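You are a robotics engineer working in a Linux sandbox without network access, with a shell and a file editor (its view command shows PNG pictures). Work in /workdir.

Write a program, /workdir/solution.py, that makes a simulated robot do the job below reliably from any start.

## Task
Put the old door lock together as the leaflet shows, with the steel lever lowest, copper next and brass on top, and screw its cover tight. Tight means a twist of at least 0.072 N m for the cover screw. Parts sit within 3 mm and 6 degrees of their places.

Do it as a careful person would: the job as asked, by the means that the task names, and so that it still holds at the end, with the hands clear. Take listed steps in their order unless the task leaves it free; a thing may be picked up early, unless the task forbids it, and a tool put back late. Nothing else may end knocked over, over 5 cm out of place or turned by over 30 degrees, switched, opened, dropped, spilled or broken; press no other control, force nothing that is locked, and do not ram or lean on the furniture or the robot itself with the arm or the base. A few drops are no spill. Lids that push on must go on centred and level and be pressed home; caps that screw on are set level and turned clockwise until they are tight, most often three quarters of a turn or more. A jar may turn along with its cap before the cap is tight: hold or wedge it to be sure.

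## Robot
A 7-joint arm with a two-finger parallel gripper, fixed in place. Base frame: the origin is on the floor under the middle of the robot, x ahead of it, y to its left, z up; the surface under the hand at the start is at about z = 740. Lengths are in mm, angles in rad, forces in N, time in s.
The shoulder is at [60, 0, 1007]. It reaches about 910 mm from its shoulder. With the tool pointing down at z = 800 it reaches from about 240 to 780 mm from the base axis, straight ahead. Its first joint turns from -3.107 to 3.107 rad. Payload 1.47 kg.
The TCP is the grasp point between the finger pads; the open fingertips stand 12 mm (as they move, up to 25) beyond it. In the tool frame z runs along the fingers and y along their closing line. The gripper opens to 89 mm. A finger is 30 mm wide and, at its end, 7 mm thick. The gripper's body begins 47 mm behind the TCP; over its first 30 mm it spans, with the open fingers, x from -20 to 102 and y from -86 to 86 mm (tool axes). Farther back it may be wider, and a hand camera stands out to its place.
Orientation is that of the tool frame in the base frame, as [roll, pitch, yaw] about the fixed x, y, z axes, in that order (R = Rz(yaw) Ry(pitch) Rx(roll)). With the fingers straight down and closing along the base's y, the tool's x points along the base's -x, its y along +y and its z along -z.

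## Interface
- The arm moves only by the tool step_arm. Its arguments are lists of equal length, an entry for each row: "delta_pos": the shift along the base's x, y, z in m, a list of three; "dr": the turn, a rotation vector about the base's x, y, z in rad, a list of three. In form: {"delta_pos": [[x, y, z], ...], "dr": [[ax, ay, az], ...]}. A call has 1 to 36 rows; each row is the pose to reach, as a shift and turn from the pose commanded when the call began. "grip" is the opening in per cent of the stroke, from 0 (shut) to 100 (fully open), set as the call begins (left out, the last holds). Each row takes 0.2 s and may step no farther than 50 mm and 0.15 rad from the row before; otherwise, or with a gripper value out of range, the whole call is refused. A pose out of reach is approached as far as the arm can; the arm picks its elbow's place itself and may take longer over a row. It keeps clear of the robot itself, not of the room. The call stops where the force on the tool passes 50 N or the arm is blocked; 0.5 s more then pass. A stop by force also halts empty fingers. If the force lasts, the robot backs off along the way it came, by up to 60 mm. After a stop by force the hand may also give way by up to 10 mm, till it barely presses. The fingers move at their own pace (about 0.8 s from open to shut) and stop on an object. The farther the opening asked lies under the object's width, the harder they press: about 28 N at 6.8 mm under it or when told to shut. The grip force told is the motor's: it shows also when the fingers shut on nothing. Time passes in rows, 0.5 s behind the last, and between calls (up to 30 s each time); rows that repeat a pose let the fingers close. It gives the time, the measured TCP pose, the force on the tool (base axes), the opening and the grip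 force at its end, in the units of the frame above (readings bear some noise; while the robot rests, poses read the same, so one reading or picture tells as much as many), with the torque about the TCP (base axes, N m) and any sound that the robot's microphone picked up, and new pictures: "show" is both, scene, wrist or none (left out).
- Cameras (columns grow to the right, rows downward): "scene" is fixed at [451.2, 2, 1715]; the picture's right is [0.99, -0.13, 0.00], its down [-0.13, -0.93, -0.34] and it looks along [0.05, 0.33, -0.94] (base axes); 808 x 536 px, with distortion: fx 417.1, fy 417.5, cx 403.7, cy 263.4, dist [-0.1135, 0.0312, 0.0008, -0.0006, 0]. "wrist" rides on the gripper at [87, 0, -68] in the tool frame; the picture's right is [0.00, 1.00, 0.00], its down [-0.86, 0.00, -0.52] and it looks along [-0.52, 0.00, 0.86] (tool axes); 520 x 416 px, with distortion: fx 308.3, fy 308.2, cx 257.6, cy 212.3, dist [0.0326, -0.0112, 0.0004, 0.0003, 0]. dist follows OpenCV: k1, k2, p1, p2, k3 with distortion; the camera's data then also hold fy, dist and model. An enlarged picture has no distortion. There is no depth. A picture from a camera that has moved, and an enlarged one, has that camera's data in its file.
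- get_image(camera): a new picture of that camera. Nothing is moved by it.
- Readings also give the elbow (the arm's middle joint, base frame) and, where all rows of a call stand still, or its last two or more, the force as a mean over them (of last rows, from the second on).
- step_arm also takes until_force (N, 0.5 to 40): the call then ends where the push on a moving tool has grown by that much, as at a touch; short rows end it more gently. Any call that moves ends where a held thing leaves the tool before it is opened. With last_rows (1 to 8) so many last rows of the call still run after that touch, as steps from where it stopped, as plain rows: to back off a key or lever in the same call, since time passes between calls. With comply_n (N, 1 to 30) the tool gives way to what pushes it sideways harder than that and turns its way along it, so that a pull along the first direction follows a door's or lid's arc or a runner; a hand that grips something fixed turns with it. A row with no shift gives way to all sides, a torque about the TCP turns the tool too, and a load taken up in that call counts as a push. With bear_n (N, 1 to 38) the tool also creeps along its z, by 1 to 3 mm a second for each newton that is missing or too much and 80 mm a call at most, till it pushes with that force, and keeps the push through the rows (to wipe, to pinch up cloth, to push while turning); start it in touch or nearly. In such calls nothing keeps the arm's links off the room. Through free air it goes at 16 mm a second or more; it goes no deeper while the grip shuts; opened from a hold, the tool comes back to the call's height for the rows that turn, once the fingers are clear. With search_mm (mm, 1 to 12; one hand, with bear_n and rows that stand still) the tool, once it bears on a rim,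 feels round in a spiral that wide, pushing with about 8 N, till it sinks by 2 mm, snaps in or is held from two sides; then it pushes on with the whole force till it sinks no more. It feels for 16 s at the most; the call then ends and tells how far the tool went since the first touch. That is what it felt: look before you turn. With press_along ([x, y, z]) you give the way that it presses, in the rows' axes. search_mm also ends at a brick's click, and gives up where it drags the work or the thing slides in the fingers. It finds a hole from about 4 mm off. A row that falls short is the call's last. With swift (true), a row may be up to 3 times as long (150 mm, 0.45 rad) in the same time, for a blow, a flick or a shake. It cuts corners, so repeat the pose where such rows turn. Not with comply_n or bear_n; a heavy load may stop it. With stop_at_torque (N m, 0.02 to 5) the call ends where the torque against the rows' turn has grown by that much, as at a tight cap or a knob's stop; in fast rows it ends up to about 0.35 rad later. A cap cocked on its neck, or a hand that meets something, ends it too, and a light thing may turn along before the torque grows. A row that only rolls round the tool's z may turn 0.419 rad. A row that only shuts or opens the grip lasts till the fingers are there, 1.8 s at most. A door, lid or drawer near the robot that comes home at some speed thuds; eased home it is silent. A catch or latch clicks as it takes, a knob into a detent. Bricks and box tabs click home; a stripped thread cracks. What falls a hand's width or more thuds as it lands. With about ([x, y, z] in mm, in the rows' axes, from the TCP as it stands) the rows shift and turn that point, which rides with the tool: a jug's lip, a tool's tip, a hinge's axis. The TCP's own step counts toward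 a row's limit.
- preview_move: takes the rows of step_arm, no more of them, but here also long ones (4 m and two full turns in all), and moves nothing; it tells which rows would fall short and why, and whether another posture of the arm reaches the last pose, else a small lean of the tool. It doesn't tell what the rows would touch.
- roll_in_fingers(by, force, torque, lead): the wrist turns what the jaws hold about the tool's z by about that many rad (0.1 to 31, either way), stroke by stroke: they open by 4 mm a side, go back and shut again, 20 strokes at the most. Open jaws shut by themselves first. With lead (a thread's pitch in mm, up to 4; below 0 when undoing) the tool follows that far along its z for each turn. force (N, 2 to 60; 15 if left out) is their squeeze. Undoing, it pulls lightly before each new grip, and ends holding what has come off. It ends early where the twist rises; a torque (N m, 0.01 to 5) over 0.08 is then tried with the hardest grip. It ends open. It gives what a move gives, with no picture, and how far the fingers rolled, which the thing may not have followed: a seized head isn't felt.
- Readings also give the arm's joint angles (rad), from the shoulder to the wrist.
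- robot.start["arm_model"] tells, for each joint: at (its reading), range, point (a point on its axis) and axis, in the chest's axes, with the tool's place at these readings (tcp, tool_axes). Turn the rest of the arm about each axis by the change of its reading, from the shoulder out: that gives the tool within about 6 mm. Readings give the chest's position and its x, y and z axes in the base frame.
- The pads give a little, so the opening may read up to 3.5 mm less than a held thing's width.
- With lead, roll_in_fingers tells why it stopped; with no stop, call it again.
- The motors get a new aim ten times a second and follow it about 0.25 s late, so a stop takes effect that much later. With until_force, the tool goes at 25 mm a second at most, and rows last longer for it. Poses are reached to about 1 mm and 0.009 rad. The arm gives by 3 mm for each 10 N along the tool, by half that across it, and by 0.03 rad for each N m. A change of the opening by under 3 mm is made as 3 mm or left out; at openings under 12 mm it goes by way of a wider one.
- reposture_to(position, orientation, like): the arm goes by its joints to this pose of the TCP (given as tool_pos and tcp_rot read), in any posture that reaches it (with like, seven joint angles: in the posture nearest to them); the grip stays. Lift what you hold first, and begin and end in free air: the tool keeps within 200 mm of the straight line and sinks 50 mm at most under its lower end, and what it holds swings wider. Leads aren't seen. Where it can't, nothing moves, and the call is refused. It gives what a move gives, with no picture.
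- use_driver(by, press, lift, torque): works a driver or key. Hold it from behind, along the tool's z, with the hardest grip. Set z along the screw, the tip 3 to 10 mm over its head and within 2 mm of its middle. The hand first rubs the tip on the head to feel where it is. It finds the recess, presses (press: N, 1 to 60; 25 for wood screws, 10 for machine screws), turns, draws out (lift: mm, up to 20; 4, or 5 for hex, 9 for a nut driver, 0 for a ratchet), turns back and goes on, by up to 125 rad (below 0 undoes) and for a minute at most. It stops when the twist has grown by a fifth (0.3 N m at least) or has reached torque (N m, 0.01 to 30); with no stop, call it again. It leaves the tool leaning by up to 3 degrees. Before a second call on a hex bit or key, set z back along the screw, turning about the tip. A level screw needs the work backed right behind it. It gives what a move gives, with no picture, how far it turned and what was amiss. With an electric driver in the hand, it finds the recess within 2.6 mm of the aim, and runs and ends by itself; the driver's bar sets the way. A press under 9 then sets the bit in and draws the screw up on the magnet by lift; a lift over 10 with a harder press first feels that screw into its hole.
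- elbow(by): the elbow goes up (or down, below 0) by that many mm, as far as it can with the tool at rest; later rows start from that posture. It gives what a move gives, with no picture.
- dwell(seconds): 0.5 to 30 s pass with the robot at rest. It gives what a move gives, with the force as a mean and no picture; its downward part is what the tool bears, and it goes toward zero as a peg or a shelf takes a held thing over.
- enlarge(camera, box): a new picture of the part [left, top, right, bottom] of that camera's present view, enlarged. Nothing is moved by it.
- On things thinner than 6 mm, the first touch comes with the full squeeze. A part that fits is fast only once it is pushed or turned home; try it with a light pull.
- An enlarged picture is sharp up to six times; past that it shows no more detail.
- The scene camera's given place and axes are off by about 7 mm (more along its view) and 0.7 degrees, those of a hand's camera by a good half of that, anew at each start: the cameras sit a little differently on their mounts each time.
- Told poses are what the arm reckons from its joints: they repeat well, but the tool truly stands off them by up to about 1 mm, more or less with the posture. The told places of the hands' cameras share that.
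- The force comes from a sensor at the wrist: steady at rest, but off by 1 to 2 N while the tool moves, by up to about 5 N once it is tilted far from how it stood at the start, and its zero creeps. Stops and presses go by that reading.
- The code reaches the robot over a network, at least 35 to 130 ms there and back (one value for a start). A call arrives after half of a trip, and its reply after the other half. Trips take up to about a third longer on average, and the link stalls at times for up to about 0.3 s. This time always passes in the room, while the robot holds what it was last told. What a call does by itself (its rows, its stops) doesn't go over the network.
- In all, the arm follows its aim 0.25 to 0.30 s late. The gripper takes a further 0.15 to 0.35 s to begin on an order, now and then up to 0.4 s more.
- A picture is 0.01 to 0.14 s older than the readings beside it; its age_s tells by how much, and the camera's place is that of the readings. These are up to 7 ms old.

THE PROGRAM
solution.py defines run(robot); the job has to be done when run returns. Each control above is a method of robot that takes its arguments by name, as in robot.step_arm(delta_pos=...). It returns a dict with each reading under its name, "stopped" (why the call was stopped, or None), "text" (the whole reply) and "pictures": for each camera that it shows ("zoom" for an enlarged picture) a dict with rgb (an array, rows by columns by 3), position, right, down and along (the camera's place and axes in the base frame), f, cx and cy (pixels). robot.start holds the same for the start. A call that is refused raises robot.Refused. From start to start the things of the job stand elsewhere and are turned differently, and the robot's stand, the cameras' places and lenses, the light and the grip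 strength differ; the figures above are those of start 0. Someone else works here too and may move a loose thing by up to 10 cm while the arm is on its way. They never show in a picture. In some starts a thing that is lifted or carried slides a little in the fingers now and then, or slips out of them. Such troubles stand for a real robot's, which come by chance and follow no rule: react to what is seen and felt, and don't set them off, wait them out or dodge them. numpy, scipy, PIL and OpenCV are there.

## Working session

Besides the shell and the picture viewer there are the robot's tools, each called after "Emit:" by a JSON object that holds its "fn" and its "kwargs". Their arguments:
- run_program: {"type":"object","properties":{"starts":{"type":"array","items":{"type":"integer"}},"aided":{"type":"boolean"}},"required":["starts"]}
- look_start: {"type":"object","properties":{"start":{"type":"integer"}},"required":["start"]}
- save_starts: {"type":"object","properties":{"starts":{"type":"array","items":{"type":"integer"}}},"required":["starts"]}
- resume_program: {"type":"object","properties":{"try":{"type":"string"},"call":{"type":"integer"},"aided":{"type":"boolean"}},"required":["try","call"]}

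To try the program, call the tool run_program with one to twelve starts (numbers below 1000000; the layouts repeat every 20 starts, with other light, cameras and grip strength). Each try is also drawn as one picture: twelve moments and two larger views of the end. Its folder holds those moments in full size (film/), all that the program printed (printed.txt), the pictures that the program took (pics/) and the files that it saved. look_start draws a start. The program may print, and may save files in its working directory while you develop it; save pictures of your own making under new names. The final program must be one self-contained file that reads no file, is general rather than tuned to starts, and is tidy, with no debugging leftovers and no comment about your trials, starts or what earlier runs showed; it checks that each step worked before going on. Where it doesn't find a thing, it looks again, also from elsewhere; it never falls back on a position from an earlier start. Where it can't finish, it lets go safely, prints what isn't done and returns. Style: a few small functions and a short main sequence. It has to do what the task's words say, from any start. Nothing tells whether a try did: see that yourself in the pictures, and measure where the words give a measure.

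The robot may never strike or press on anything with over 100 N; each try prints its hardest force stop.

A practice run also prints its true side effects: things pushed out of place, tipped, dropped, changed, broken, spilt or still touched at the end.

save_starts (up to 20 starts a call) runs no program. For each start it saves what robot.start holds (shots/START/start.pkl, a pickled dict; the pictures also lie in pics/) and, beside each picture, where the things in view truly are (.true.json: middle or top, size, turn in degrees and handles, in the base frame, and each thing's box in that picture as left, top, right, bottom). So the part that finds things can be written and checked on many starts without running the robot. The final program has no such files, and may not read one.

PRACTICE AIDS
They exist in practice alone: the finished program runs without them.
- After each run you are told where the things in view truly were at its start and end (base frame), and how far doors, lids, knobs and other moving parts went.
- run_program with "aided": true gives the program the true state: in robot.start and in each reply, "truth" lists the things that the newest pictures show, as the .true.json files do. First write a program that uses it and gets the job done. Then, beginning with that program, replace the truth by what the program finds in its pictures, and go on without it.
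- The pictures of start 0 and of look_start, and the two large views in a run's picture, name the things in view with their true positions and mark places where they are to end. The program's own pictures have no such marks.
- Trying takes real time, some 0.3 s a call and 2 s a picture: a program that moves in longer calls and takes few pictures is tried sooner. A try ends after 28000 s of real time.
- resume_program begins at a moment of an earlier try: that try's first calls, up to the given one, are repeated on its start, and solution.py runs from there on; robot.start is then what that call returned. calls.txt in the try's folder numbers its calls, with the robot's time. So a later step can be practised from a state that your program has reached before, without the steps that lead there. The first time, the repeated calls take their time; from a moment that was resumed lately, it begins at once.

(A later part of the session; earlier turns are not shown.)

```bash
cd /workdir; cat src/c_arm.py
```

```text
# ---------------------------------------------------------------- the hand

DOWN = pose(0, 0, 0, 180, 0, 0)
STROKE = 89.0


class Trouble(Exception):
    """A step did not work."""


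def hand_pose(point, heading, lean=(0, 0, 0)):
    """The tool pointing down with its camera toward heading, then leant by a level rotation vector."""
    return pose(*point, *lean) @ spin(heading) @ DOWN


def lean_of(T):
    return swing(-UP, T[:3, 2])


def heading_of(T):
    return bearing((pose(0, 0, 0, *-lean_of(T)) @ T)[:3, 0])


def wrist_roll(T):
    """The camera's side, counted from the side away from the robot; the wrist cannot pass 180."""
    return wrap(heading_of(T) - bearing(T[:3, 3]))


def path(start, goal, pace):
    """Poses pace mm apart on a straight line, with the wrist turning the way that its joint allows."""
    shift, lean = (goal - start)[:3, 3], lean_of(goal) - lean_of(start)
    roll = wrist_roll(goal) - wrist_roll(start) + wrap(bearing(goal[:3, 3]) - bearing(start[:3, 3]))
    count = int(max(norm(shift) / pace, (abs(roll) + norm(lean)) / 7)) + 1
    return [hand_pose(start[:3, 3] + share * shift, heading_of(start) + share * roll, lean_of(start) + share * lean)
            for share in np.linspace(0, 1, count + 1)[1:]]


def fingertips(width):
    """How far the fingertips stand beyond the TCP; they swing on 60 mm links."""
    return np.sqrt(60 ** 2 - (width / 2 - 7) ** 2) - 35.1


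def hand_boxes(width):
    """The room that fingers, links, body, camera and wrist take, as pairs of corners in the tool's frame."""
    gap, tip = width / 2, fingertips(width)
    right = np.array([[(-15, gap, tip - 41), (15, gap + 7, tip)], [(-8, gap, tip - 41), (8, gap + 14.5, tip - 7)],
                      [(-20, 0, -77), (20, max(65, gap + 42), tip - 45)], [(-20, 0, -77), (102, 25, -47)],
                      [(-45, 0, -200), (102, 50, -77)], [(-60, 0, -310), (60, 60, -200)]])
    return np.sort(np.stack([right, right * [1, -1, 1]], 1).reshape(-1, 2, 3), axis=1)


def clash(T, boxes, points, margin):
    """How many of the points lie in or near boxes carried at T."""
    points, boxes = apply(inv(T), points), np.add(boxes, [[-margin], [margin]])
    points = points[((points > boxes[:, 0].min(0)) & (points < boxes[:, 1].max(0))).all(1)]
    return ((points > boxes[:, :1]) & (points < boxes[:, 1:])).all(2).sum()


def bottom(T, boxes):
    """The height of the lowest corner of boxes carried at T."""
    return T[2, 3] + (np.array(boxes) * T[2, :3]).min(1).sum(1).min()


def deepest(T, boxes):
    """The highest top that the hand can be over at T: its fingers may press on it a little, the rest keeps off."""
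    return min(bottom(T, boxes[:4]) + 3, bottom(T, boxes[4:]) - 5)


class Hand:
    def __init__(self, robot):
        self.robot, self.mount = robot, np.eye(4)
        self.read(robot.start)
        start = Picture(robot.start['pictures']['wrist'], self.mount)
        self.told_camera, self.lens = inv(self.pose) @ start.camera, start.lens
        self.size = np.array(start.rgb.shape[1::-1])
        self.shoulder = np.add(robot.start['chest position'], robot.start['arm_model']['point'][1])

    def read(self, reply):
        """Takes in a reply; tells whether its call ran to the end."""
        self.reply, self.width = reply, reply['width']
        self.pose = pose(*reply['tool_pos'], *Rotation.from_euler('xyz', reply['tcp_rot']).as_rotvec(degrees=True))
        return not reply['stopped']

    def reaches(self, T):
        wrist = apply(inv(T), self.shoulder) + [0, 0, 247]
        return (norm(wrist) > 270 and np.hypot(norm(wrist[:2]) - 76, wrist[2]) < 638
                and abs(wrist_roll(T)) < 160 and norm(lean_of(T)) < 75)

    def reposture(self, T):
        """Goes to a pose in free air, with the arm in its plain posture."""
        plain = [np.radians(bearing(T[:3, 3])), -0.3, 0, 2, 0, 1, 0]
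        angles = Rotation.from_matrix(T[:3, :3]).as_euler('xyz')
        self.read(self.robot.reposture_to(position=T[:3, 3].tolist(), orientation=angles.tolist(), like=plain))

    def follow(self, poses, **options):
        """Runs through poses as seen from the measured one; tells whether nothing stopped the hand."""
        origin = self.pose
        for k in range(0, len(poses), 30):
            rows = poses[k:k + 30]
            shifts = [((T - origin)[:3, 3] / 1000).tolist() for T in rows]
            turns = [np.radians(turn_of(T @ inv(origin))).tolist() for T in rows]
            if not self.read(self.robot.step_arm(delta_pos=shifts, dr=turns, **options)):
                return False
            origin = rows[-1]
        return True

    def run_along(self, poses):
        if not self.follow(poses + poses[-1:] * 2):
            raise Trouble(self.reply['stopped'])
        if norm((self.pose - poses[-1])[:3, 3]) + norm(turn_of(inv(self.pose) @ poses[-1])) > 10:
            raise Trouble('the arm fell short')

    def go(self, goal, pace=30):
        self.run_along(path(self.pose, goal, pace))

    def rise(self, height):
        goal = raised(self.pose, height)
        return self.follow(path(self.pose, goal, 8) + [goal] * 2)

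    def settle(self, goal):
        """Goes to a pose and corrects what the readings show to be left over."""
        for _ in range(5):
            self.go(goal, pace=10)
            left = inv(goal) @ self.pose
            if norm(left[:2, 3]) < 0.2 and abs(left[2, 3]) < 0.4 and norm(turn_of(left)) < 0.2:
                break

    def lower(self, goal, beyond=0, up=UP):
        """Comes down the line through goal till it touches, at most so far beyond; returns the way left to goal."""
        start = (self.pose - goal)[:3, 3] @ up
        for height in np.linspace(start, -beyond, int(abs(start + beyond) / 9) + 2)[1:]:
            if not self.follow(path(self.pose, pose(*height * up) @ goal, 2), until_force=4):
                break
        return (self.pose - goal)[:3, 3] @ up

    def turn(self, angle, **options):
        """Turns clockwise, as seen from above; tells whether nothing stopped the hand."""
        shares = np.r_[np.linspace(0, 1, int(abs(angle) / 8.55) + 2)[1:], 1]
        turns = np.outer(shares, -UP * np.radians(angle))
        return self.read(self.robot.step_arm(delta_pos=(0 * turns).tolist(), dr=turns.tolist(), **options))

    def lift_elbow(self):
        """Brings the elbow up and away from the robot's body, with the tool at rest."""
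        for _ in range(8):
            height = self.reply['elbow'][2]
            self.read(self.robot.elbow(by=100))
            if self.reply['elbow'][2] < height + 1:
                break

    def grip(self, width):
        if abs(min(width, STROKE) - self.width) > 3:
            self.follow([self.pose] * 3, grip=float(min(width / STROKE * 100, 100)))

    def holds(self):
        """Whether something is between the fingers once they are at rest."""
        self.follow([self.pose] * 5)
        return self.width > 1.5

    def fingers(self):
        return [(FINGER, self.pose @ spin(side) @ pose(0, self.width / 2, fingertips(self.width), 0, 180, 0))
                for side in (0, 180)]

    def look(self, points=None, margin=0.0):
        """A picture that frames the points with margin mm about them, or the camera's whole view."""
        low, high = np.zeros(2), self.size
        if points is not None:
            seen = apply(inv(self.pose @ self.told_camera @ self.mount), points)
            depth = np.maximum(seen[:, 2:], 20)
            pixels = np.clip((seen / depth @ self.lens.T)[:, :2], 0, self.size)
            span = np.ptp(pixels, axis=0) + 2 * margin * self.lens[0, 0] / depth.mean()
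            half = self.size * np.clip((span / self.size).max(), 1 / 6, 1) / 2
            middle = np.clip((pixels.min(0) + pixels.max(0)) / 2, half, self.size - half)
            low, high = middle - half, middle + half
        reply = self.robot.enlarge(camera='wrist', box=[int(v) for v in (*low, *high)])
        return Picture(reply['pictures']['zoom'], self.mount)

    def viewpoint(self, target, distance):
        """The pose that has the camera straight over the target, with the fingers out of the way."""
        T = hand_pose((0, 0, 0), bearing(target)) @ pose(0, 0, 0, 0, 24, 0)
        T[:3, 3] = target + distance * UP - T[:3, :3] @ self.told_camera[:3, 3]
        return T
```

```bash
cd /workdir; head -c 29000 src/d_job.py
```

```text
# ---------------------------------------------------------------- the things on the bench

PLAY = 9      # how much wider than a thing the fingers open where there is room
DETOUR = 100  # the cost of first laying a thing elsewhere, against 1 for each degree that the hand leans
LEANS = np.arange(-66, 67, 3)
LEANING = [DOWN @ pose(0, 0, 0, 0, lean, 0) for lean in LEANS]

# A way to take a thing: a turn that leaves it as it is, the tool's pose in its frame, its width
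# between the pads, the play on top of that, and whether it can be worked with.
Hold = namedtuple('Hold', 'turn tool width play works')


@dataclass
class Grip:
    """How a thing is held for work."""
    tips: tuple     # where on the thing the fingertips go
    heading: float  # the camera's side, in the thing's frame
    width: float
    pitches: tuple = (0,)
    rolls: tuple = (0,)

    def tool(self, pitch, roll):
        """The tool's pose in the thing's frame; a leaning hand stands higher, for its fingers' corners."""
        lift = np.abs(np.sin(np.radians([pitch, roll]))) @ [15, self.width / 2 + 11]
        return (hand_pose(self.tips + lift * UP, self.heading) @ pose(0, 0, 0, roll, 0, 0)
                @ pose(0, 0, 0, 0, pitch, 0) @ pose(0, 0, -fingertips(self.width)))


@dataclass
class Pinch:
    """Two faces by which a thing can be lifted and turned over, however it lies."""
    middle: tuple
    axis: np.ndarray
    width: float
    sink: float  # how far the fingers reach down past the middle

    def tool(self, up, side, pitch):
        """The tool's pose in the thing's frame, for the direction that is up in that frame."""
        frame, corner = pose(*self.middle), 1 if pitch >= 0 else -1
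        across = side * unit(np.cross(up, self.axis))
        frame[:3, :3] = np.c_[across, side * self.axis, np.cross(across, side * self.axis)]
        return (frame @ pose(-corner * max(0, 15 - abs(pitch) / 3), 0, self.sink, 0, pitch, 0)
                @ pose(15 * corner, 0, -fingertips(self.width)))


@dataclass(eq=False)
class Thing:
    name: str
    shape: Shape
    grip: Grip = None
    base: 'Thing' = None     # what it goes into
    seat: tuple = None       # its place there
    hover: float = 20        # the height over its seat from which it is let down
    slack: float = 2.5       # the height over its seat at which it may be let go
    symmetry: int = 1
    pinches: list = ()
    lies: tuple = (0, 0, 0)  # how it lies on a flat top
    sides: list = ()         # how else it may come to lie
    level: float = 0         # the height over the bench at which it is first looked for
    in_rack: tuple = None
    pose: np.ndarray = None
    home: np.ndarray = None
    lost: bool = False
    last_seen: tuple = (0, -140)
    failed: list = field(default_factory=list)

    def points(self):
        return self.shape.at(self.pose)

    def turns(self):
        """The turns about its z that leave it as it is."""
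        return [spin(k * 360 / self.symmetry) for k in range(self.symmetry)]

    def resting(self):
        """The poses in which it can lie on the origin, the upright one first."""
        return [self.shape.centred(T) for T in (pose(*self.lies), *self.sides)]

    def sits(self, place, shift=2.5, turn=5):
        off = norm(apply(self.pose, self.shape.middle) - apply(place, self.shape.middle))
        return off < shift and any(norm(turn_of(inv(place) @ self.pose @ S)) < turn for S in self.turns())

    def grips(self):
        """The holds to work with, each after its cost."""
        grip = self.grip
        return [(abs(pitch - grip.pitches[0]) + abs(roll) + 10 * (PLAY - play),
                 Hold(turn, grip.tool(pitch, roll), grip.width, play, True))
                for turn, pitch, roll, play in product(self.turns(), grip.pitches, grip.rolls, (PLAY, 5))]

    def detours(self, T):
        """The holds that only serve to lift it from T, each after a cost that counts how it can then be laid."""
        holds = []
        for pinch, turn, side, pitch in product(self.pinches, self.turns(), (1, -1), range(-36, 64, 9)):
            up = (T @ turn)[2, :3]
            slant, tool = abs(90 - angle_between(up, pinch.axis)), pinch.tool(up, side, pitch)
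            if slant < 40 and not clash(tool, hand_boxes(pinch.width + 2), self.shape.points, 0):
                cost = DETOUR + abs(pitch) + slant + self.release(tool, pinch.width)[0]
                holds += [(cost + 10 * (PLAY - play), Hold(turn, tool, pinch.width, play, False)) for play in (PLAY, 5)]
        return holds

    def release(self, tool, width):
        """The best way to lay it on the origin from a hold: the cost, where it is let go and where it then lies."""
        shape, boxes = self.shape, hand_boxes(width + 5)
        poses = np.array(LEANING) @ inv(tool)
        ups = poses[:, 2, :3]
        rests = shape.settled(ups)
        falls = np.maximum((ups @ shape.hull.T).min(1) + poses[:, 2, 3] - [deepest(T, boxes) for T in LEANING], 0)
        sides = np.array([(side @ turn)[2, :3] for side in self.resting() for turn in self.turns()])
        wrong = np.interp(angle_between(rests, UP), [20, 90, 180], [0, 330, 440])
        wrong = maximum_filter1d(wrong + 1000 * ((rests @ sides.T).max(1) < 0.9), 9)
        costs = wrong + 1.4 * angle_between(ups, rests) + 5 * falls + 0.3 * abs(LEANS)
        k = costs.argmin()
        rest = pose(0, 0, 0, *swing(poses[k, :3, :3] @ rests[k], UP)) @ poses[k]
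        loose, rest = (shape.set_down(spin(-bearing(rest[:3, 0])) @ T) for T in (poses[k], rest))
        return costs[k], raised(loose, falls[k]), rest if wrong[k] else self.resting()[0]


def rolled(*sides):
    """Poses at a height and a turn about x."""
    return [pose(0, 0, height, angle, 0, 0) for height, angle in sides]


def lever(case, name, belly, gate, height):
    waist = 6 - belly / 2
    return Thing(f'{name} lever', lever_shape(belly, gate), Grip((-25, waist, -1.5), 180, 12 + belly),
                 case, (*PIVOT_AT, height), hover=23 - height, slack=2, level=14, sides=rolled((3, 180)),
                 pinches=[Pinch((-56, 0, 1.5), Y, 24, 3), Pinch((-25, waist, 1.5), Y, 12 + belly, 3),
                          Pinch((-3, 0, 1.5), Y, 23, 3), Pinch((-30, 0, 1.5), X, 80, 3)])


def lock_parts(case):
    """The parts in the leaflet's order."""
    hub = Thing('hub', HUB, Grip((0, 2, 5), 90, 22, range(0, 21, 5)), case, (*HUB_AT, 0), hover=22, symmetry=2,
                sides=rolled((18.8, 180)) + [pose(0, 0, 11, 0, 90, 0) @ spin(roll) for roll in (0, 27, -27)],
                pinches=[Pinch((0, 0, 9.4), X, 22, 8), Pinch((0, 0, 9.4), UP, 18.8, 8),
                         *(Pinch((0, 0, 9.8), spin(roll)[:3, 1], 38.5, 10) for roll in (0, 27, -27))])
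    dead_bolt = Thing('dead bolt', DEAD_BOLT, Grip((3, 0, -1), 180, 20), case, (-20.5, -16, 0), hover=24,
                      sides=rolled((14.5, 180), (12.8, 90), (12.8, -90)),
                      pinches=[Pinch((-46, 0, 6.7), Y, 25.6, 6), Pinch((-46, 0, 6.7), UP, 13.5, 8),
                               Pinch((-48.5, 0, 10.5), X, 33.9, 3), *(Pinch((x, 0, 1.5), Y, 20, 3) for x in (-10, 48))])
    latch = Thing('latch bolt', LATCH, Grip((11, 0, 2), 180, 6), case, (-46.5, 30, 0), hover=24, slack=8.5,
                  sides=rolled((12.9, 180), (10, 90), (10, -90)),
                  pinches=[Pinch((-19, 0, 6.7), Y, 18, 6), Pinch((-19, 0, 6.7), UP, 13.5, 7), Pinch((12, 0, 3.5), Y, 6, 3),
                           *(Pinch((39.2, y, z), X, 5.5, 3.5) for y, z in ((8, 6), (-8, 6), (0, 11.5)))])
    cover = Thing('cover', COVER, Grip((0, -4.5, 5), 180, 7), case, (0, 0, 16.5), hover=13,
                  pinches=[Pinch((0, -4.5, 9), Y, 7, 4)])
    return [
        hub, dead_bolt, latch, lever(case, 'steel', 13.6, 6.9, 3), lever(case, 'copper', 14.7, 7.7, 6),
        lever(case, 'brass', 16, 8.4, 9), cover,
        Thing('screw', SCREW, Grip((0, 0, 13), 150, 8.6), cover, (*SCREW_AT, -8), hover=18, in_rack=(-77.5, 0, 16)),
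        Thing('rose', ROSE, Grip((0, 6, -1), 90, 46, range(0, 21, 5)), cover, (*HUB_AT, 3.2), symmetry=12,
              sides=rolled((9, 180)), pinches=[Pinch((0, 0, 4), Y, 46, 5)]),
        Thing('knob', KNOB, Grip((0, 0, 50), 90, 50.4), cover, (*HUB_AT, -13.3), hover=35, symmetry=4,
              in_rack=(67.5, 0, 4)),
        Thing('key', KEY, Grip((0, 0, 48), 180, 4), cover, (*KEY_AT, -16), hover=26, in_rack=(-12.5, 0, 4))]


def metal(picture, T):
    """What a lever at T is made of, by its colour."""
    face = np.mgrid[-36:-8:2, -8:9:2, 3:4].reshape(3, -1).T
    pixels = np.float32(picture.project(apply(inv(picture.camera) @ T, face)))
    red, green, blue = np.median(cv2.remap(picture.rgb, pixels[None], None, cv2.INTER_LINEAR)[0], axis=0) + 1
    return 'steel' if blue > 0.6 * red else 'brass' if green > 0.6 * red else 'copper'


def best(fits):
    return max(fits, key=lambda found: found[1])


def cheapest(options, extra):
    """The best of (cost, option) pairs, with an extra cost that is worked out only where it may matter."""
    least, chosen = np.inf, None
    for cost, option in sorted(options, key=lambda pair: pair[0]):
        if cost < least and (cost := cost + extra(option)) < least:
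            least, chosen = cost, option
    return least, chosen


# ---------------------------------------------------------------- finding and carrying them

SPOTS = (-210, 130), (-210, -70), (0, -140), (240, -90), (240, 130), (20, 150)  # looked at, about the case
ATTEMPTS = 8
BENCH = range(-280, 281, 20), range(-140, 181, 20)  # where, about the case, things may be laid
FALLEN = ((0,), (14,), (28,), (42,), (18, 0, 18, 0), (18, 0, -18, 0), (24, 0, 34, 0), (24, 0, -34, 0),
          (20, 28, 0, 0), (20, -28, 0, 0))  # the levels and tilts at which a lost thing is looked for


class Bench:
    def __init__(self, robot):
        self.hand, self.table, self.load, self.held = Hand(robot), 740, None, None
        self.case, self.leaflet = Thing('case', CASE), Thing('leaflet', LEAFLET)
        self.rack, self.tray = Thing('rack', RACK), Thing('tray', TRAY)
        self.driver = Thing('screwdriver', DRIVER, Grip((148, 0, -13), 180, 32, (60, 55), (0, 8, -8)),
                            lies=(0, 0, 7.5, 0, -2.7, 0), pinches=[Pinch((150, 0, 0), Y, 32, 10)])
        self.parts = lock_parts(self.case)
        self.screw, self.twist = next(part for part in self.parts if part.shape is SCREW), 0
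        self.todo, self.distances = list(self.parts), cycle((260, 220, 330))
        self.things = [self.case, self.leaflet, self.rack, self.tray, self.driver, *self.parts]

    def known(self, but):
        return [thing for thing in self.things if thing.pose is not None and thing is not but]

    def obstacles(self, but):
        points = np.concatenate([thing.points() for thing in self.known(but)])
        return points[points[:, 2] > self.table + 2]

    def sight(self, thing, T, sigma, pictures=None, frame=None):
        """Where a thing expected at T is seen, past the others and the fingers, and how well it fits."""
        pictures = pictures or [self.hand.look(thing.shape.at(T), 3 + 2 * max(sigma[:3]))]
        others = [(other.shape, other.pose) for other in self.known(thing)] + self.hand.fingers()
        return locate(pictures, thing.shape, T, sigma, others, frame)

    def travel(self, goal):
        """Up, across and down, no higher than the hand and its load need to clear all that is known."""
        hand, points = self.hand, self.obstacles(self.load)
        bodies = [(np.eye(4), hand_boxes(hand.width))]
        if self.load:
            bodies.append((self.held, [self.load.shape.bounds]))

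        def across(height, pace):
            return [raised(T, max(0, *(height - bottom(T @ body, boxes) for body, boxes in bodies)))
                    for T in [hand.pose] + path(hand.pose, goal, pace)]
        for height in self.table + np.arange(45, 300, 10):
            if not any(clash(T @ body, boxes, points, 5) for T in across(height, 12) for body, boxes in bodies):
                break
        way = across(height, 30)
        hand.run_along(path(hand.pose, way[0], 15) + way + path(way[-1], goal, 15))

    def find_case(self):
        """Looks down at the bench, first ahead and then to the sides, until the case shows."""
        hand, side = self.hand, bearing(self.hand.pose[:3, 3])
        for aside in 0, 35, -35, 70, -70, 15, -15, 105, -105:
            spot = spin(side + aside) @ pose(560, 0, self.table + FLOOR)
            T = hand.viewpoint(spot[:3, 3], 420)
            if aside == 0:
                hand.reposture(T)
            hand.go(T)
            score, x = guesses(hand.look(), CASE, spot, spot, np.array([80, 100, 0.1, 0.1, 0.1, 1e3]), (), 1)[0][0]
            if score > 0.1:
                T = spot @ pose(*x)
                close = [hand.look(CASE.at(T), 25)]
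                T, fit = best(self.sight(self.case, raised(T, z) @ spin(turn), [4, 4, 3, 0.3, 0.3, 1.5], close)
                              for z in (-8, 0, 8) for turn in (0, 180))
                if fit > 0.45:
                    return T
        raise Trouble('the case was not found')

    def calibrate(self, rough):
        """Finds how the camera sits on the hand, from turns of the wrist over the case and a touch of its floor."""
        hand, views = self.hand, []
        side, over = bearing(rough[:3, 0]), apply(rough, (-10, -10, 80))
        for heading, height in (90, 70), (90, 0), (-10, 0), (190, 0):
            hand.go(hand_pose(over + height * UP, side + heading))
            close = [hand.look(CASE.at(rough), 15)]
            T, _ = best(self.sight(self.case, raised(rough, z), [6, 6, 3, 0.5, 0.5, 1], close) for z in (-8, -4, 0, 4, 8))
            T, fit = self.sight(self.case, T, [1, 1, 1, 0.5, 0.5, 0.5], close)
            if fit > 0.4:
                views.append((close[0].camera, T))
                rough = raised(rough, (T - rough)[2, 3])
        if len(views) < 3:
            raise Trouble('the case could not be measured')
        marks, sigma = CASE.points[::200], np.r_[5, 5, 5, 0.5, 0.5, 0.5, 10, 10, 10, 0.5, 0.5, 2]

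        def misses(x):
            seen = [apply(camera @ pose(*x[:6]) @ inv(camera) @ T, marks) for camera, T in views]
            return np.r_[x / sigma, np.ravel(seen - apply(rough @ pose(*x[6:]), marks))]
        x = least_squares(misses, np.zeros(12)).x
        case = rough @ pose(*x[6:])
        floor = hand_pose(apply(case, (-12, -14, 0)) + fingertips(14) * UP, side + 180)
        hand.grip(14)
        hand.go(raised(floor, 30))
        error = hand.lower(floor, beyond=15)
        hand.rise(40)
        if abs(error) > 12:
            raise Trouble('the floor of the case was not felt where it was seen')
        hand.mount = inv(hand.told_camera) @ pose(0, 0, -error) @ hand.told_camera @ pose(*x[:6])
        self.table = case[2, 3] + error - FLOOR
        self.case.pose = pose(*case[:2, 3], self.table + FLOOR) @ spin(bearing(case[:3, 0]))

    def look_over(self, place, distance):
        """A picture from straight over a place about the case, and that place's frame on the bench."""
        spot = self.case.pose @ pose(*place, -FLOOR)
        self.travel(self.hand.viewpoint(spot[:3, 3], distance))
        self.hand.grip(STROKE)
        return self.hand.look(), spot

    def find_leaflet(self):
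        """The leaflet leans behind the case, where the hand has to keep clear of it."""
        for distance in 420, 500:
            picture, spot = self.look_over((0, 170), distance)
            T, fit = self.sight(self.leaflet, spot @ pose(0, 35), [70, 25, 0.1, 0, 0, 7], [picture], spot @ pose(0, 35))
            if fit > 0.3:
                self.leaflet.pose = T
                break

    def shown(self, thing, T, picture):
        """The share of a thing at T that the picture would show; only a lost one may lie among another's parts."""
        shape, others = thing.shape, [(other.shape, other.pose) for other in self.known(thing)]
        among = [other for other, place in others if clash(place, [other.bounds], apply(T, [shape.middle]), 0)]
        if set(among) - {TRAY} and not thing.lost:
            return 0
        return len(picture.outline(shape, T, others)) / len(shape.outline(T, picture.camera[:3, 3]))

    def match(self, thing, tries, sigma, pictures):
        """The pose near one of the tries that the pictures bear out best, with what is hidden counting against it."""
        def near(T, sigma):
            T, fit = self.sight(thing, T, sigma, pictures)
            return T, fit * np.mean([self.shown(thing, T, picture) for picture in pictures])
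        found = best(near(T, sigma) for T in tries)
        return best([found, near(found[0], np.minimum(sigma, 2))])

    def candidates(self, thing, picture, spot):
        """The poses near a spot that a closer look bears out for the thing."""
        shape, rough = thing.shape, []
        sides, levels, sigma = thing.resting(), FALLEN, [6, 6, 5, 4, 4, 5]
        if not thing.lost:
            sides, levels, sigma = sides[:1], [[thing.level]], [2.5, 2.5, 1, 0.5, 0.5, 3]
        for level, side in *product(levels, sides[:1]), *product(levels[:1], sides[1:]):
            T = spot @ pose(0, 0, *level) @ side
            for score, x in guesses(picture, shape, spot, T, np.array([75, 60, 0.1, 0.1, 0.1, 1e3]), (), 4)[0]:
                place = spot @ pose(*x) @ pose(0, 0, *level)
                if score > 0.16 and self.shown(thing, place @ side, picture) > 0.7:
                    rough.append((score, place))
        for _, place in sorted(rough, key=lambda guess: -guess[0])[:6]:
            close = [self.hand.look(shape.at(place @ sides[0]), 15)]
            T, fit = self.match(thing, [place @ spin(turn) @ side for side in sides for turn in (0, 180)], sigma, close)
            if 'lever' not in thing.name or thing.name.startswith(metal(close[0], T)):
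                yield T, fit

    def survey(self, wanted, places=SPOTS, distance=300):
        """Looks over places about the case until the wanted things are clearly seen."""
        fits = {self.rack if thing.in_rack else thing: 0.45 for thing in wanted}
        for thing in *wanted, *fits:
            thing.pose = None
        for place in places:
            missing = sorted((thing for thing in fits if fits[thing] < 0.6), key=lambda thing: -thing.shape.radius)
            if not missing:
                break
            picture, spot = self.look_over(place, distance)
            for thing in missing:
                for T, fit in self.candidates(thing, picture, spot):
                    if fit > fits[thing]:
                        thing.pose, fits[thing] = T, fit
                    if fit > 0.6:
                        break
        if self.rack.pose is not None:
            outward = self.rack.pose[:3, 0] @ (self.rack.pose - self.case.pose)[:3, 3] > 0
            for thing in wanted:
                if thing.in_rack:
                    thing.pose = self.rack.pose @ spin(0 if outward else 180) @ pose(*thing.in_rack)

    def lose(self, thing):
        """Notes that a thing is not where it was; it may have fallen on others."""
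        thing.last_seen = apply(inv(self.case.pose) @ thing.pose, thing.shape.middle)[:2]
        thing.pose, thing.lost = None, True

    def search(self, thing):
        """Looks for a missing thing, first where it was last seen and each time from another height."""
        places = sorted([thing.last_seen, *SPOTS], key=lambda place: norm(np.subtract(place, thing.last_seen)))
        wanted = [part for part in self.todo if part.in_rack] if thing.in_rack else [thing]
        thing.lost = True
        self.survey(wanted, places, next(self.distances))
        if thing.pose is not None and not thing.in_rack:
            thing.pose = self.inspect(thing)
        if thing.pose is None:
            raise Trouble('it was not found')

    def inspect(self, thing):
        """A thing's pose as seen from two sides; it is taken to lie flat on the bench unless they show otherwise."""
        T, middle, pictures = thing.pose, apply(thing.pose, thing.shape.middle), []
        for side in -60, 60:
            self.travel(self.hand.viewpoint(middle + side * unit(np.cross(UP, middle)), 200))
            pictures.append(self.hand.look(thing.points(), 20))
        tilts = np.array([(0, 0, 0), (0, 7, 0), (0, -7, 0), (0, 14, 0), (0, -14, 0), (10, 0, 0), (-10, 0, 0)])
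        sides = [turn_of(spin(turn) @ side) for side in (np.eye(4), *thing.sides) for turn in (0, 180)]
        for step, turns in (7, 2 * tilts), (4, sides), (3.5, tilts):
            tries = [raised(T, z) @ pose(*thing.shape.middle, *turn) @ pose(*-thing.shape.middle)
                     for z in (0, -step, step) for turn in turns]
            T, fit = self.match(thing, tries, [8, 8, 4, 4, 4, 5], pictures)
        spot = pose(*apply(T, thing.shape.middle)[:2], self.table)
        flat, flat_fit = self.match(thing, [spot @ side for side in thing.resting()], [8, 8, 0.7, 0, 0, 1e3], pictures)
        if thing is self.driver:
            T = T @ pose(0, 0, 0, bearing([T[2, 2], -T[2, 1]]), 0, 0)
        return None if fit < 0.36 else flat if flat_fit > 0.87 * fit else T

    def hindrance(self, T, width, points):
        """The cost of having the hand at T: for its wrist's roll, and for coming near the bench or the points."""
        if not self.hand.reaches(T):
            return np.inf
        boxes = hand_boxes(width)
        return (abs(wrist_roll(T)) / 30 + 200 * max(0, self.table - deepest(T, boxes))
                + np.log1p([clash(T, boxes, points, margin) for margin in (0.5, 2, 6)]) @ [200, 30, 10])

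    def choose(self, thing, T, holds, points):
        """The plainest of the holds on a thing at T, clear of the points and unlike those that failed; and its cost."""
        def extra(hold):
            tool = T @ hold.turn @ hold.tool
            again = sum(norm((B - tool)[:3, 3]) + norm(turn_of(inv(B) @ tool)) < 15 for B in thing.failed)
            return 150 * again + self.hindrance(tool, hold.width + hold.play, points)
        return cheapest(holds, extra)

    def plan(self, thing):
        T, points = thing.pose, self.obstacles(thing)
        cost, hold = self.choose(thing, T, thing.grips(), points)
        if cost > DETOUR:
            cost, hold = self.choose(thing, T, thing.grips() + thing.detours(T), points)
        if hold is None:
            self.lose(thing)
            raise Trouble('it is out of reach')
        return hold

    def pick(self, thing):
        """Takes the thing up and returns how it is held."""
        hand = self.hand
        if thing.pose is None:
            self.search(thing)
        hold = self.plan(thing)
        T = thing.pose = thing.pose @ hold.turn
        closing = (T @ hold.tool)[:3, 1]
        up = unit(UP - closing * closing[2])
        clear = thing.points()[:, 2].max() - bottom(T @ hold.tool, hand_boxes(hold.width))
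        hand.grip(hold.width + hold.play)
        self.travel(pose(*up * (clear + 31)) @ T @ hold.tool)
        for doubt in 3, 1:
            tip = doubt * ('lever' in thing.name)
            T, fit = self.sight(thing, T, [doubt, doubt, 0.5 + tip / 3, tip, tip + 0.2, doubt])
            if fit < 0.4:
                self.lose(thing)
                raise Trouble('it was no longer where it had been seen')
            hand.go(pose(*up * (clear + 7)) @ T @ hold.tool, pace=10)
        down = hand.lower(T @ hold.tool, beyond=0 if hold.works else 1, up=up) < 3.5
        if down:
            hand.grip(0)
        if not down or abs(hand.width - hold.width) > 3.5:
            thing.failed.append(T @ hold.tool)
            self.lose(thing)
            raise Trouble('the fingers did not shut on it' if down else 'something was in the way of the fingers')
        self.load, self.held, thing.pose = thing, inv(hand.pose) @ T, T
        if thing.home is None:
            thing.home = T
        if not hand.rise(40):
            raise Trouble(hand.reply['stopped'])
        self.measure()
        return hold

    def measure(self, *more):
        """Measures how the load sits in the fingers, in a new picture and any more; returns the new one."""
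        hand, thing = self.hand, self.load
        if hand.width < 1.5:
            raise Trouble('it is not in the fingers')
        frame = hand.pose @ pose(0, 0, fingertips(hand.width) - 3)
        pictures = [hand.look(thing.shape.at(hand.pose @ self.held), 10), *more]

        def near(T, sigma=(1, 0.8, 0.5, 0.7, 1.2, 1.2)):
            return self.sight(thing, T, sigma, pictures, frame)
        T, fit = near(hand.pose @ self.held)
        for _ in range(3):
            slid = best(near(near(T, sigma)[0]) for sigma in ([4, 1, 4, 1, 6, 2], [2, 3, 3, 6, 2, 2]))
            if slid[1] < 1.12 * fit:
                break
            T, fit = slid
        if fit > 0.35:
            self.held = inv(hand.pose) @ T
        thing.pose = hand.pose @ self.held
        return pictures[0]

    def aim(self, base):
        """Measures the load and what it goes into from one place, so that the camera's errors cancel."""
        picture = self.hand.look(base.points(), 12)
        T, fit = self.sight(base, base.pose, [0.7, 0.7, 0.4, 0.1, 0.1, 0.3], [picture, self.measure(picture)])
        return T if fit > 0.35 else base.pose

    def put(self, base, seat):
        """Lets the load down into its seat on the base, feeling for the way in where it is stopped, and lets go."""
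        hand, thing = self.hand, self.load
        self.travel(raised(base.pose @ seat, thing.hover) @ inv(self.held))
        for _ in range(3):
            place = self.aim(base) @ seat
            goal = place @ inv(self.held)
            hand.settle(raised(goal, thing.hover - 3))
            if hand.lower(goal, beyond=3) > thing.slack:
                hand.follow([hand.pose] * 10, bear_n=5, search_mm=2, press_along=(-UP).tolist())
            if (hand.pose - goal)[2, 3] < thing.slack:
                self.let_go()
                return place
            hand.go(raised(goal, thing.hover), pace=8)
        raise Trouble('it does not go in')

    def let_go(self):
        """Opens the fingers a little and draws them up."""
        if self.load:
            self.load.pose, self.load = self.hand.pose @ self.held, None
        self.hand.grip(self.hand.width + 5)
        self.hand.rise(35)

    def check(self, thing, place, **tolerances):
        """Makes sure that the thing is seen in its place, if need be from elsewhere."""
        for doubt in 1, 3:
            T, fit = self.sight(thing, place, doubt * np.array([1, 1, 1, 1, 1, 2]))
            thing.pose = T if fit > 0.35 else thing.pose
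            if fit > 0.35 and thing.sits(place, **tolerances):
                return
            self.travel(self.hand.viewpoint(apply(place, thing.shape.middle), 220))
        raise Trouble('it is not seen in its place')

    def free_place(self, loose, rest):
        """A place near the load's home with room to let it go, to let it lie and to take it anew."""
        thing, points, others = self.load, self.obstacles(self.load), self.known(self.load)
        holds = thing.grips() if rest[2, 2] > 0.9 else thing.detours(rest)
        least = min((cost for cost, _ in holds), default=0)

        def crowding(place):
            T = place @ rest
            cost = self.hindrance(place @ loose @ inv(self.held), self.hand.width + 5, points)
            cost += 100 * np.log1p(clash(T, [thing.shape.bounds], points, 10) + sum(
                clash(other.pose, [other.shape.bounds], apply(T, thing.shape.hull), 10) for other in others))
            return cost + (min(self.choose(thing, T, holds, points)[0] - least, 300) if cost < 200 else 300)
        home = apply(thing.home, thing.shape.middle)[:2]
        spots = [home, *(apply(self.case.pose, (x, y, 0))[:2] for x, y in product(*BENCH))]
        places = [(0.5 * norm(spot - home) + 0.4 * abs(turn), pose(*spot, self.table, 0, 0, bearing(thing.home[:3, 0]) + turn))
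                  for spot in spots for turn in range(-180, 180, 20)]
        return cheapest(places, crowding)[1]

    def lay(self):
        """Lays the load back: into the rack, or on the bench and as upright as the hand can turn it."""
        hand, thing = self.hand, self.load
        if thing.in_rack:
            self.put(self.rack, inv(self.rack.pose) @ thing.home)
            return
        _, loose, rest = thing.release(inv(self.held), hand.width)
        place = self.free_place(loose, rest)
        goal = place @ loose @ inv(self.held)
        self.travel(raised(goal, 15))
        hand.lower(goal, beyond=4)
        self.let_go()
        thing.pose = thing.home = place @ rest
        if angle_between(loose[2, :3], UP) > 15:
            self.lose(thing)

    def recover(self):
        """After a mishap: lays back what the hand still holds, and draws it clear."""
        hand, thing = self.hand, self.load
        if thing and hand.holds():
            with suppress(Trouble):
                return self.lay()
            if han
```

```bash
cd /workdir; tail -c +29001 src/d_job.py
```

```text
d.holds():
                hand.lower(raised(hand.pose, self.table + 20 - hand.pose[2, 3]))
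        self.let_go()
        if thing:
            self.lose(thing)

    def unwind(self):
        """Brings the arm high over the case and into its plain posture."""
        T = self.hand.viewpoint(self.case.pose[:3, 3], 450)
        with suppress(Trouble):
            self.travel(T)
        if self.hand.pose[2, 3] > self.table + 280:
            self.hand.reposture(T)

    def take(self, thing):
        """Takes the thing in its working grip; one that lies badly for that is first turned over or laid elsewhere."""
        for _ in range(4):
            if self.pick(thing).works:
                return
            self.lay()
        raise Trouble('it does not come to lie so that it can be taken')

    def persist(self, step, thing):
        """Does a step, and after a mishap does it anew."""
        for attempt in range(ATTEMPTS):
            try:
                if attempt:
                    self.unwind()
                return step(self, thing)
            except (Trouble, self.hand.robot.Refused) as trouble:
                print(f'Mishap with the {thing.name}: {trouble}')
                self.recover()
        raise Trouble(f'the {thing.name} could not be handled')


# ---------------------------------------------------------------- the job

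SEATED, PITCH = -12.3, 0.7  # the screw's tip under the cover once its head is down, and its thread
TIGHT = 0.17                # N m; well over the 0.072 asked, for the wrist's sensor is noisy


def fit(bench, part):
    """Puts a part into its seat, unless it was lost and has fallen in."""
    place, missing = part.base.pose @ pose(*part.seat), part.pose is None
    if missing:
        bench.search(part)
    if not (missing and part.sits(place)):
        bench.take(part)
        place = bench.put(part.base, pose(*part.seat))
    bench.check(part, place)
    part.pose = part.base.pose @ pose(*part.seat)


def run_down(bench, screw):
    """Turns the screw in with the fingers, in short strokes that keep clear of the cover's rib."""
    hand, cover, stroke = bench.hand, screw.base, 68
    goal = cover.pose @ hand_pose((*SCREW_AT, 3.2 + fingertips(18)), 150 + stroke / 2)
    hand.grip(18)
    bench.travel(raised(goal, 20))
    screw.pose, _ = bench.sight(screw, screw.pose, [0.5, 0.5, 0, 0, 0, 0])
    goal[:2, 3] = screw.pose[:2, 3]
    hand.settle(raised(goal, 12))
    touch = hand.lower(goal, beyond=3)
    if touch > 3:
        raise Trouble('the fingers do not get down beside it')
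    hand.settle(raised(goal, touch + 0.5))
    for _ in range(int(((screw.pose - cover.pose)[2, 3] - SEATED) / PITCH * 360 / stroke)):
        hand.grip(6)
        turned = hand.turn(stroke) and hand.width > 7
        hand.grip(13)
        if not turned or not hand.turn(-stroke):
            break
    hand.rise(20)
    bench.check(screw, cover.pose @ pose(*SCREW_AT, SEATED), shift=1.5, turn=180)


def sweep(bench, screw):
    """Sets the screwdriver on the screw and turns it as far as the arm can; returns the twist that it held."""
    hand, heading = bench.hand, bearing(screw.pose[:3, 3]) + 152

    def over(T):
        return pose(*apply(T, (0, 0, 20))) @ spin(heading - 180) @ pose(0, 0, 0, 0, -90, 0) @ inv(bench.held)

    def twist(angle):
        tip = hand.pose[:3, :3] @ bench.held[:3, 3]
        if not hand.turn(angle, bear_n=8, press_along=(-UP).tolist(), about=tip.tolist()):
            raise Trouble(hand.reply['stopped'])
        return hand.reply['moment'][2] - zero
    bench.travel(raised(over(screw.pose), 16))
    hand.lift_elbow()
    for height in 8, 5:
        goal = over(bench.aim(screw))
        hand.settle(raised(goal, height))
    zero, held = hand.reply['moment'][2], 0
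    hand.lower(goal, beyond=5)
    for _ in range(17):
        if held < TIGHT and twist(6) > TIGHT:
            held = (twist(0) + twist(0)) / 2
    hand.rise(12)
    hand.go(raised(goal, 12))
    return held


def tighten(bench, driver):
    """Tightens the screw with the screwdriver and lays that back."""
    bench.take(driver)
    for _ in range(8):
        if bench.twist < TIGHT:
            bench.twist = sweep(bench, bench.screw)
    if bench.twist < TIGHT:
        raise Trouble('the screw does not get tight')
    bench.lay()
    bench.check(driver, driver.home, shift=25, turn=180)


def run(robot):
    bench = Bench(robot)
    try:
        bench.calibrate(bench.find_case())
        bench.find_leaflet()
        bench.survey([bench.tray, bench.driver, *bench.parts])
        for part in bench.parts:
            bench.persist(fit, part)
            if part is bench.screw:
                bench.persist(run_down, part)
                bench.persist(tighten, bench.driver)
            bench.todo.remove(part)
        print(f'The lock is put together; its screw held {bench.twist:.2f} N m.')
    except (Trouble, robot.Refused) as trouble:
        print(f'Not done: {", ".join(part.name for part in bench.todo)}; {trouble}')
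        bench.recover()
    bench.hand.rise(120)
```

```bash
cd /workdir; cat src/debug.py; cat src/flip.py; cat src/drop.py; cat dev/sub.py; cat dev/brief.sh; cat dev/show.py; cat dev/raw.py; ls dev; ls shots | head -50
```

```text
# ================================================================ development only
import pickle, time, traceback
np.set_printoptions(precision=2, suppress=True, linewidth=200)
_locate, _run, LOG, _B = locate, run, [], []
SHAPES = {'CASE': CASE, 'COVER': COVER, 'HUB': HUB, 'DEAD_BOLT': DEAD_BOLT, 'LATCH': LATCH, 'SCREW': SCREW, 'ROSE': ROSE, 'KEY': KEY, 'KNOB': KNOB, 'RACK': RACK, 'TRAY': TRAY, 'DRIVER': DRIVER, 'FINGER': FINGER, 'LEAFLET': LEAFLET}
def _name(shape):
    for k, v in SHAPES.items():
        if v is shape: return k
    return 'LEVER%d' % round(-shape.low[1] - 1) if abs(shape.high[2] - 4) < .1 else 'X'
def _cf(T):
    c = _B[0].case.pose
    return T if c is None else inv(c) @ T
def locate(pictures, shape, T, sigma, others=(), frame=None):
    t = time.process_time()
    R, fit = _locate(pictures, shape, T, sigma, others, frame)
    n = len(LOG)
    LOG.append(dict(pictures=[(p.data, p.mount) for p in pictures], shape=_name(shape), T=T, sigma=sigma, others=[(_name(s), P) for s, P in others], frame=frame, R=R, fit=fit))
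    print(f'      [{n}] {_name(shape)} fit {fit:.2f} at {apply(_cf(R), shape.middle).round()} moved {apply(_cf(R), shape.middle) - apply(_cf(T), shape.middle)} {turn_of(inv(T) @ R)} {time.process_time() - t:.1f}s')
    return R, fit
_init = Picture.__init__
def _picture(self, data, mount):
    _init(self, data, mount)
    self.data, self.mount = dict(data, rgb=cv2.imencode('.jpg', data['rgb'], [cv2.IMWRITE_JPEG_QUALITY, 97, cv2.IMWRITE_JPEG_SAMPLING_FACTOR, cv2.IMWRITE_JPEG_SAMPLING_FACTOR_444])[1]), mount
Picture.__init__ = _picture
def _wrap(owner, name, before=None, after=None):
    f = getattr(owner, name) if owner else globals()[name]
    def g(*a, **k):
        if before: before(*a, **k)
        r = f(*a, **k)
        if after: after(r, *a, **k)
        return r
    setattr(owner, name, g) if owner else globals().__setitem__(name, g)
_N = [0]
def _st(h): r = h.reply; return f"t {r['time']} F {r['force']} M {r['moment']} w {r['width']}"
_TRUE = {}
def _truth(t):
    return [(v['centre'], v['yaw'], 'tilt', v['tilt'], v['foot_top_z']) for k, v in _TRUE.items() if k.endswith(t.name)]
def _spy(s, robot):
    _B.append(s)
    f = robot.enlarge
    def g(**k):
        r = f(**k)
        for v in r.get('truth') or []: _TRUE[v['name']] = v
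        return r
    robot.enlarge = g
_wrap(Bench, '__init__', before=_spy)
_wrap(Bench, 'match', after=lambda r, b, t, *a: print('    match', t.name, round(r[1], 2), apply(r[0], t.shape.middle).round(), r[0][:3, 2]))
_wrap(Hand, 'grip', after=lambda r, h, w: w == 0 and print('   shut', h.width))
_wrap(Hand, 'read', after=lambda r, h, reply: (not r and 'as much as was asked' not in reply['stopped'] and print('   STOP', reply['stopped'][:150], _st(h)), [print('   SOUND', l) for l in reply.get('text', '').split('\n') if l.startswith(('sound', 'heard'))]))
_wrap(Hand, 'lower', after=lambda r, h, goal, **k: print(f'   lowered {r:.2f}', apply(inv(goal), h.pose[:3, 3])[:2], _st(h)))
_wrap(Hand, 'turn', after=lambda r, h, a, **k: print('   stroke', _st(h)) if not k and a > 0 else k and print(f'   turn {a} tip', apply(inv(_B[0].parts[7].pose) @ h.pose, _B[0].held[:3, 3]), _st(h), h.reply['joint angles']))
_wrap(Bench, 'calibrate', after=lambda r, b, rough: print('calibrated', b.case.pose[:3, 3], round(bearing(b.case.pose[:3, 0]), 2), b.hand.mount[:3, 3], turn_of(b.hand.mount)))
_wrap(Bench, 'look_over', before=lambda b, p, d: print('  over', np.round(p), d))
_wrap(Bench, 'survey', after=lambda r, b, w, *a: [print('  found', t.name, None if t.pose is None else (apply(t.pose, t.shape.middle).round(), round(bearing(t.pose[:3, 0]))), _truth(t)) for t in w])
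def _pitch(T): return round(np.degrees(np.arctan2(T[2, 0], -T[2, 2])))
def _plan_said(h, b, t):
    T = t.pose @ h.turn @ h.tool
    print('   plan', 'WORK' if h.works else 'pinch', h.width, 'tip', apply(h.tool, (0, 0, fingertips(h.width))).round(), 'pitch', _pitch(T), 'slant', round(np.degrees(np.arcsin(T[2, 1]))), 'roll', round(wrist_roll(T)), 'play', h.play, 'clash', [int(clash(T, hand_boxes(h.width + h.play), b.obstacles(t), m)) for m in (0.5, 2, 6)], 'up', t.pose[2, :3])
_wrap(Bench, 'plan', after=_plan_said)
_wrap(Bench, 'unwind', before=lambda b: print('   unwind', b.hand.reply['joint angles']), after=lambda r, b: print('       ->', b.hand.reply['joint angles']))
_wrap(Bench, 'pick', before=lambda b, t: print('== pick', t.name, b.hand.reply['time']))
_wrap(Bench, 'put', before=lambda b, base, seat: print('== put', b.load.name, b.hand.reply['time']))
_wrap(Hand, 'lift_elbow', before=lambda h: print('   elbow', h.reply['elbow'], h.reply['joint angles']), after=lambda r, h: print('      ->', h.reply['elbow'], h.reply['joint angles']))
_wrap(Bench, 'inspect', after=lambda r, b, t: print('  inspected', t.name, None if r is None else (apply(r, t.shape.middle).round(1), 'z axis', r[:3, 2], round(bearing(r[:3, 0])), 'log', len(LOG) - 1), _truth(t)))
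_wrap(Bench, 'free_place', after=lambda r, b, loose, rest: print('== lay', b.load.name, 'at', _cf(r)[:2, 3].round(), round(bearing(_cf(r)[:3, 0])), 'tilt', round(angle_between(loose[2, :3], UP)), 'fall', round(apply(loose, b.load.shape.hull)[:, 2].min()), 'lean', _pitch(loose @ inv(b.held)), 'roll', round(wrist_roll(r @ loose @ inv(b.held))), 'rest', rest[2, :3]))
_wrap(Bench, 'check', before=lambda b, t, *a, **k: print('   check'))
_wrap(Bench, 'measure', before=lambda b, *a: _N.__setitem__(0, b.held), after=lambda r, b, *a: print('   held', apply(b.held, b.load.shape.middle) - apply(_N[0], b.load.shape.middle), turn_of(b.held @ inv(_N[0])), _st(b.hand)))
_wrap(None, 'run_down', before=lambda b, s: print('== run down', b.hand.reply['time']))
_wrap(None, 'sweep', before=lambda b, s: print('== sweep', b.hand.reply['time']))
_wrap(None, 'guesses', after=lambda r, p, shape, frame, T, sigma, o, c: sigma[5] > 500 and print('    guess', _name(shape), [(round(float(s), 2), *map(int, x[:2])) for s, x in r[0]]))
def _colour(r, picture, T):
    face = np.mgrid[-36:-8:2, -8:9:2, 3:4].reshape(3, -1).T
    c = np.median(cv2.remap(picture.rgb, np.float32(picture.project(apply(inv(picture.camera) @ T, face)))[None], None, cv2.INTER_LINEAR)[0], axis=0) + 1
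    print('    colour', r, c, c[1:] / c[0])
_wrap(None, 'metal', after=_colour)
import builtins
def print(*a):
    with open('debug.txt', 'a') as f: builtins.print(*a, file=f)
    if str(a[0]).startswith(('Mishap', 'Not done', 'The lock', 'Traceback', 'DROP')): builtins.print(str(a[0])[:(900 if 'Trace' in a[0] else 90)])
def run(robot):
    try:
        _run(robot)
    except Exception:
        print(traceback.format_exc())
    finally:
        pickle.dump(LOG, open('log.pkl', 'wb'))


# parts are laid on a wrong side on purpose, to try the turning over
_rng, _TARGET = np.random.default_rng(), [None]
_angle, _grips = angle_between, Thing.grips
def angle_between(a, b):
    return _angle(a, _TARGET[0] if b is UP and a.ndim == 2 and _TARGET[0] is not None else b)
_choose = Bench.plan
def _plan(self, thing):
    if _TARGET[0] is None: return _choose(self, thing)
    Thing.grips = lambda t: []
    try: return _choose(self, thing)
    finally: Thing.grips = _grips
Bench.plan = _plan
def _spoil(bench, part):
    if part.pose is None: bench.search(part)
    _TARGET[0] = part.sides[_rng.integers(len(part.sides))][2, :3]
    print(f'DROP {part.name} onto side {_TARGET[0]}')
    try:
        bench.pick(part); bench.lay()
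    finally:
        _TARGET[0] = None
_persist = Bench.persist
def _go_on(self, step, thing):
    if thing.in_rack or thing is self.driver: return
    if thing.sides and thing.name != 'copper lever':
        try: _spoil(self, thing)
        except Trouble as t:
            print('Mishap in spoiling', t); self.recover()
        print('== spoilt')
    try:
        _persist(self, step, thing)
    except Trouble as t:
        print('Not done:', t)
        if thing.name == 'cover': raise
Bench.persist = _go_on
ATTEMPTS = 3


# deliberate releases, to try the recovery
_rng = np.random.default_rng()
_plan = {n: _rng.uniform(0.1, 0.95) for n in ('hub', 'dead bolt', 'latch bolt', 'steel lever', 'copper lever', 'brass lever', 'cover', 'rose', 'screwdriver') if _rng.random() < 0.8}
_along = Hand.run_along
def _run_along(self, poses):
    b = _B[0]
    if b.load is not None and b.load.name in _plan and len(poses) > 4:
        share = _plan.pop(b.load.name)
        way = np.cumsum([norm((B - A)[:3, 3]) for A, B in zip([self.pose] + poses, poses)])
        k = max(1, int(np.searchsorted(way, share * way[-1] * (0.5 if b.load is b.driver else 1))))
        _along(self, poses[:k])
        T = self.pose @ b.held
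        print(f'DROP {b.load.name} share {share:.2f} at {apply(_cf(T), b.load.shape.middle).round()}')
        self.follow([self.pose] * 3, grip=min(100.0, (self.width + 8) / STROKE * 100))
        self.follow([self.pose] * 3, grip=0.0)
        raise Trouble('released')
    _along(self, poses)
Hand.run_along = _run_along
_persist = Bench.persist
def _go_on(self, step, thing):
    if thing.in_rack:
        thing.pose = thing.base.pose @ pose(*thing.seat) if thing is self.screw else thing.pose
        return
    try:
        _persist(self, step, thing)
    except Trouble as t:
        print('Not done:', t)
        if thing.name == 'cover': raise
Bench.persist = _go_on
def sweep(bench, screw):
    heading = bearing(screw.pose[:3, 3]) + 152
    bench.travel(raised(pose(*apply(screw.pose, (0, 0, 20))) @ spin(heading - 180) @ pose(0, 0, 0, 0, -90, 0) @ inv(bench.held), 16))
    return 1
def sub(p,*pairs):
    s=open('/workdir/src/'+p+'.py').read()
    for a,b in pairs:
        assert s.count(a)==1,(a,s.count(a))
        s=s.replace(a,b)
    open('/workdir/src/'+p+'.py','w').write(s)
#!/bin/bash
# brief.sh RUN 'from-regex' lines
awk "/$2/{f=1} f" /workdir/runs/$1/debug.txt | grep -v -E '^      \[|guess|    match|    colour|^  over|== pick|   check|STOP' | sed -e 's/ F \[.*\] w/ w/' -e 's/array//g' -e 's/np.float64//g' -e 's/  */ /g' | cut -c1-200 | head -${3:-40}
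"""show.py RUN n,n,n [cols] : overlays of logged fits"""
import sys,pickle,glob
sys.path.insert(0,'/workdir/dev')
exec(''.join(open(f'/workdir/src/{f}.py').read() for f in ('a_shapes','b_vision')))
from sheet import sheet
np.set_printoptions(precision=2,suppress=True,linewidth=200)
LEVER14,LEVER15,LEVER16=lever_shape(13.6,6.9),lever_shape(14.7,7.7),lever_shape(16,8.4)
def log(run): return pickle.load(open(sorted(glob.glob(f"/workdir/runs/{run}/log.pkl") or glob.glob(f"/workdir/runs/{run}*/log.pkl"))[0],"rb"))
def pics(e): return [Picture(dict(d,rgb=cv2.imdecode(d['rgb'],1)),m) for d,m in e['pictures']]
def others(e): return [(globals()[n],P) for n,P in e['others'] if n in globals()]
def draw(pic,shape,T,oth=(),label=''):
    gain=min(3,230/np.percentile(pic.rgb,99))
    im=cv2.resize(np.clip(pic.rgb*gain,0,255).astype(np.uint8),None,fx=2,fy=2,interpolation=cv2.INTER_CUBIC)
    i=pic.outline(shape,T,oth); C=inv(pic.camera)@T
    if len(i):
        w=nearest_edges(pic,shape,i,C,.25)[2]
        for u,k in zip(pic.project(apply(C,shape.points[i])),w): cv2.circle(im,(int(round((u[0]*2+.5)*4)),int(round((u[1]*2+.5)*4))),7,(0,255,0) if k>.3 else (255,0,255),-1,cv2.LINE_AA,2)
    cv2.putText(im,label,(8,34),0,1.1,(255,255,0),2)
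    return im
if __name__=='__main__':
    L=log(sys.argv[1]); ims=[]
    for n in eval('['+sys.argv[2]+']'):
        e=L[n]
        for p in pics(e): ims.append(draw(p,globals()[e['shape']],e['R'],others(e),f"{n} {e['shape']} {e['fit']:.2f}"))
    cols=int(sys.argv[3]) if len(sys.argv)>3 else 3; w=min(1040,2000//cols)
    sheet(ims,'/workdir/pics/a.png',cols,(w,w*4//5))
"""raw.py RUN k,k,k cols : the k-th pictures that the program took"""
import sys,glob,cv2,numpy as np
sys.path.insert(0,'/workdir/dev')
from sheet import sheet
F=sorted(glob.glob(glob.glob(f'/workdir/runs/{sys.argv[1]}*')[0]+'/pics/*.png'),key=lambda f:int(f.split('/')[-1].split('_')[0]))
ims=[]
for k in eval('['+sys.argv[2]+']'):
    im=cv2.imread(F[k])[:,:,::-1]; im=np.ascontiguousarray(np.clip(im*min(3,240/np.percentile(im,99)),0,255).astype(np.uint8)); cv2.putText(im,str(k),(5,20),0,.6,(255,255,0),1); ims.append(im)
cols=int(sys.argv[3]); w=min(1040,2000//cols)
sheet(ims,'/workdir/pics/a.png',cols,(w,w*4//5))
print(len(F))
base.py
brief.sh
cal0.py
cal1.py
dog.py
dog2.py
fit1.pkl
fit2.py
fitshape.py
geo.py
ims.pkl
insp.py
insp2.py
knobfit.py
meas.py
models0.py
o2.py
orth.py
raw.py
rect.py
refit.py
regress.py
rings.py
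runs
scores.py
sheet.py
show.py
slides.py
sub.py
t_cal.py
t_fing.py
t_leaf.py
t_plan.py
t_search.py
tri.py
0
1
10
11
12
13
14
15
16
17
18
19
2
3
4
5
6
7
8
9
```

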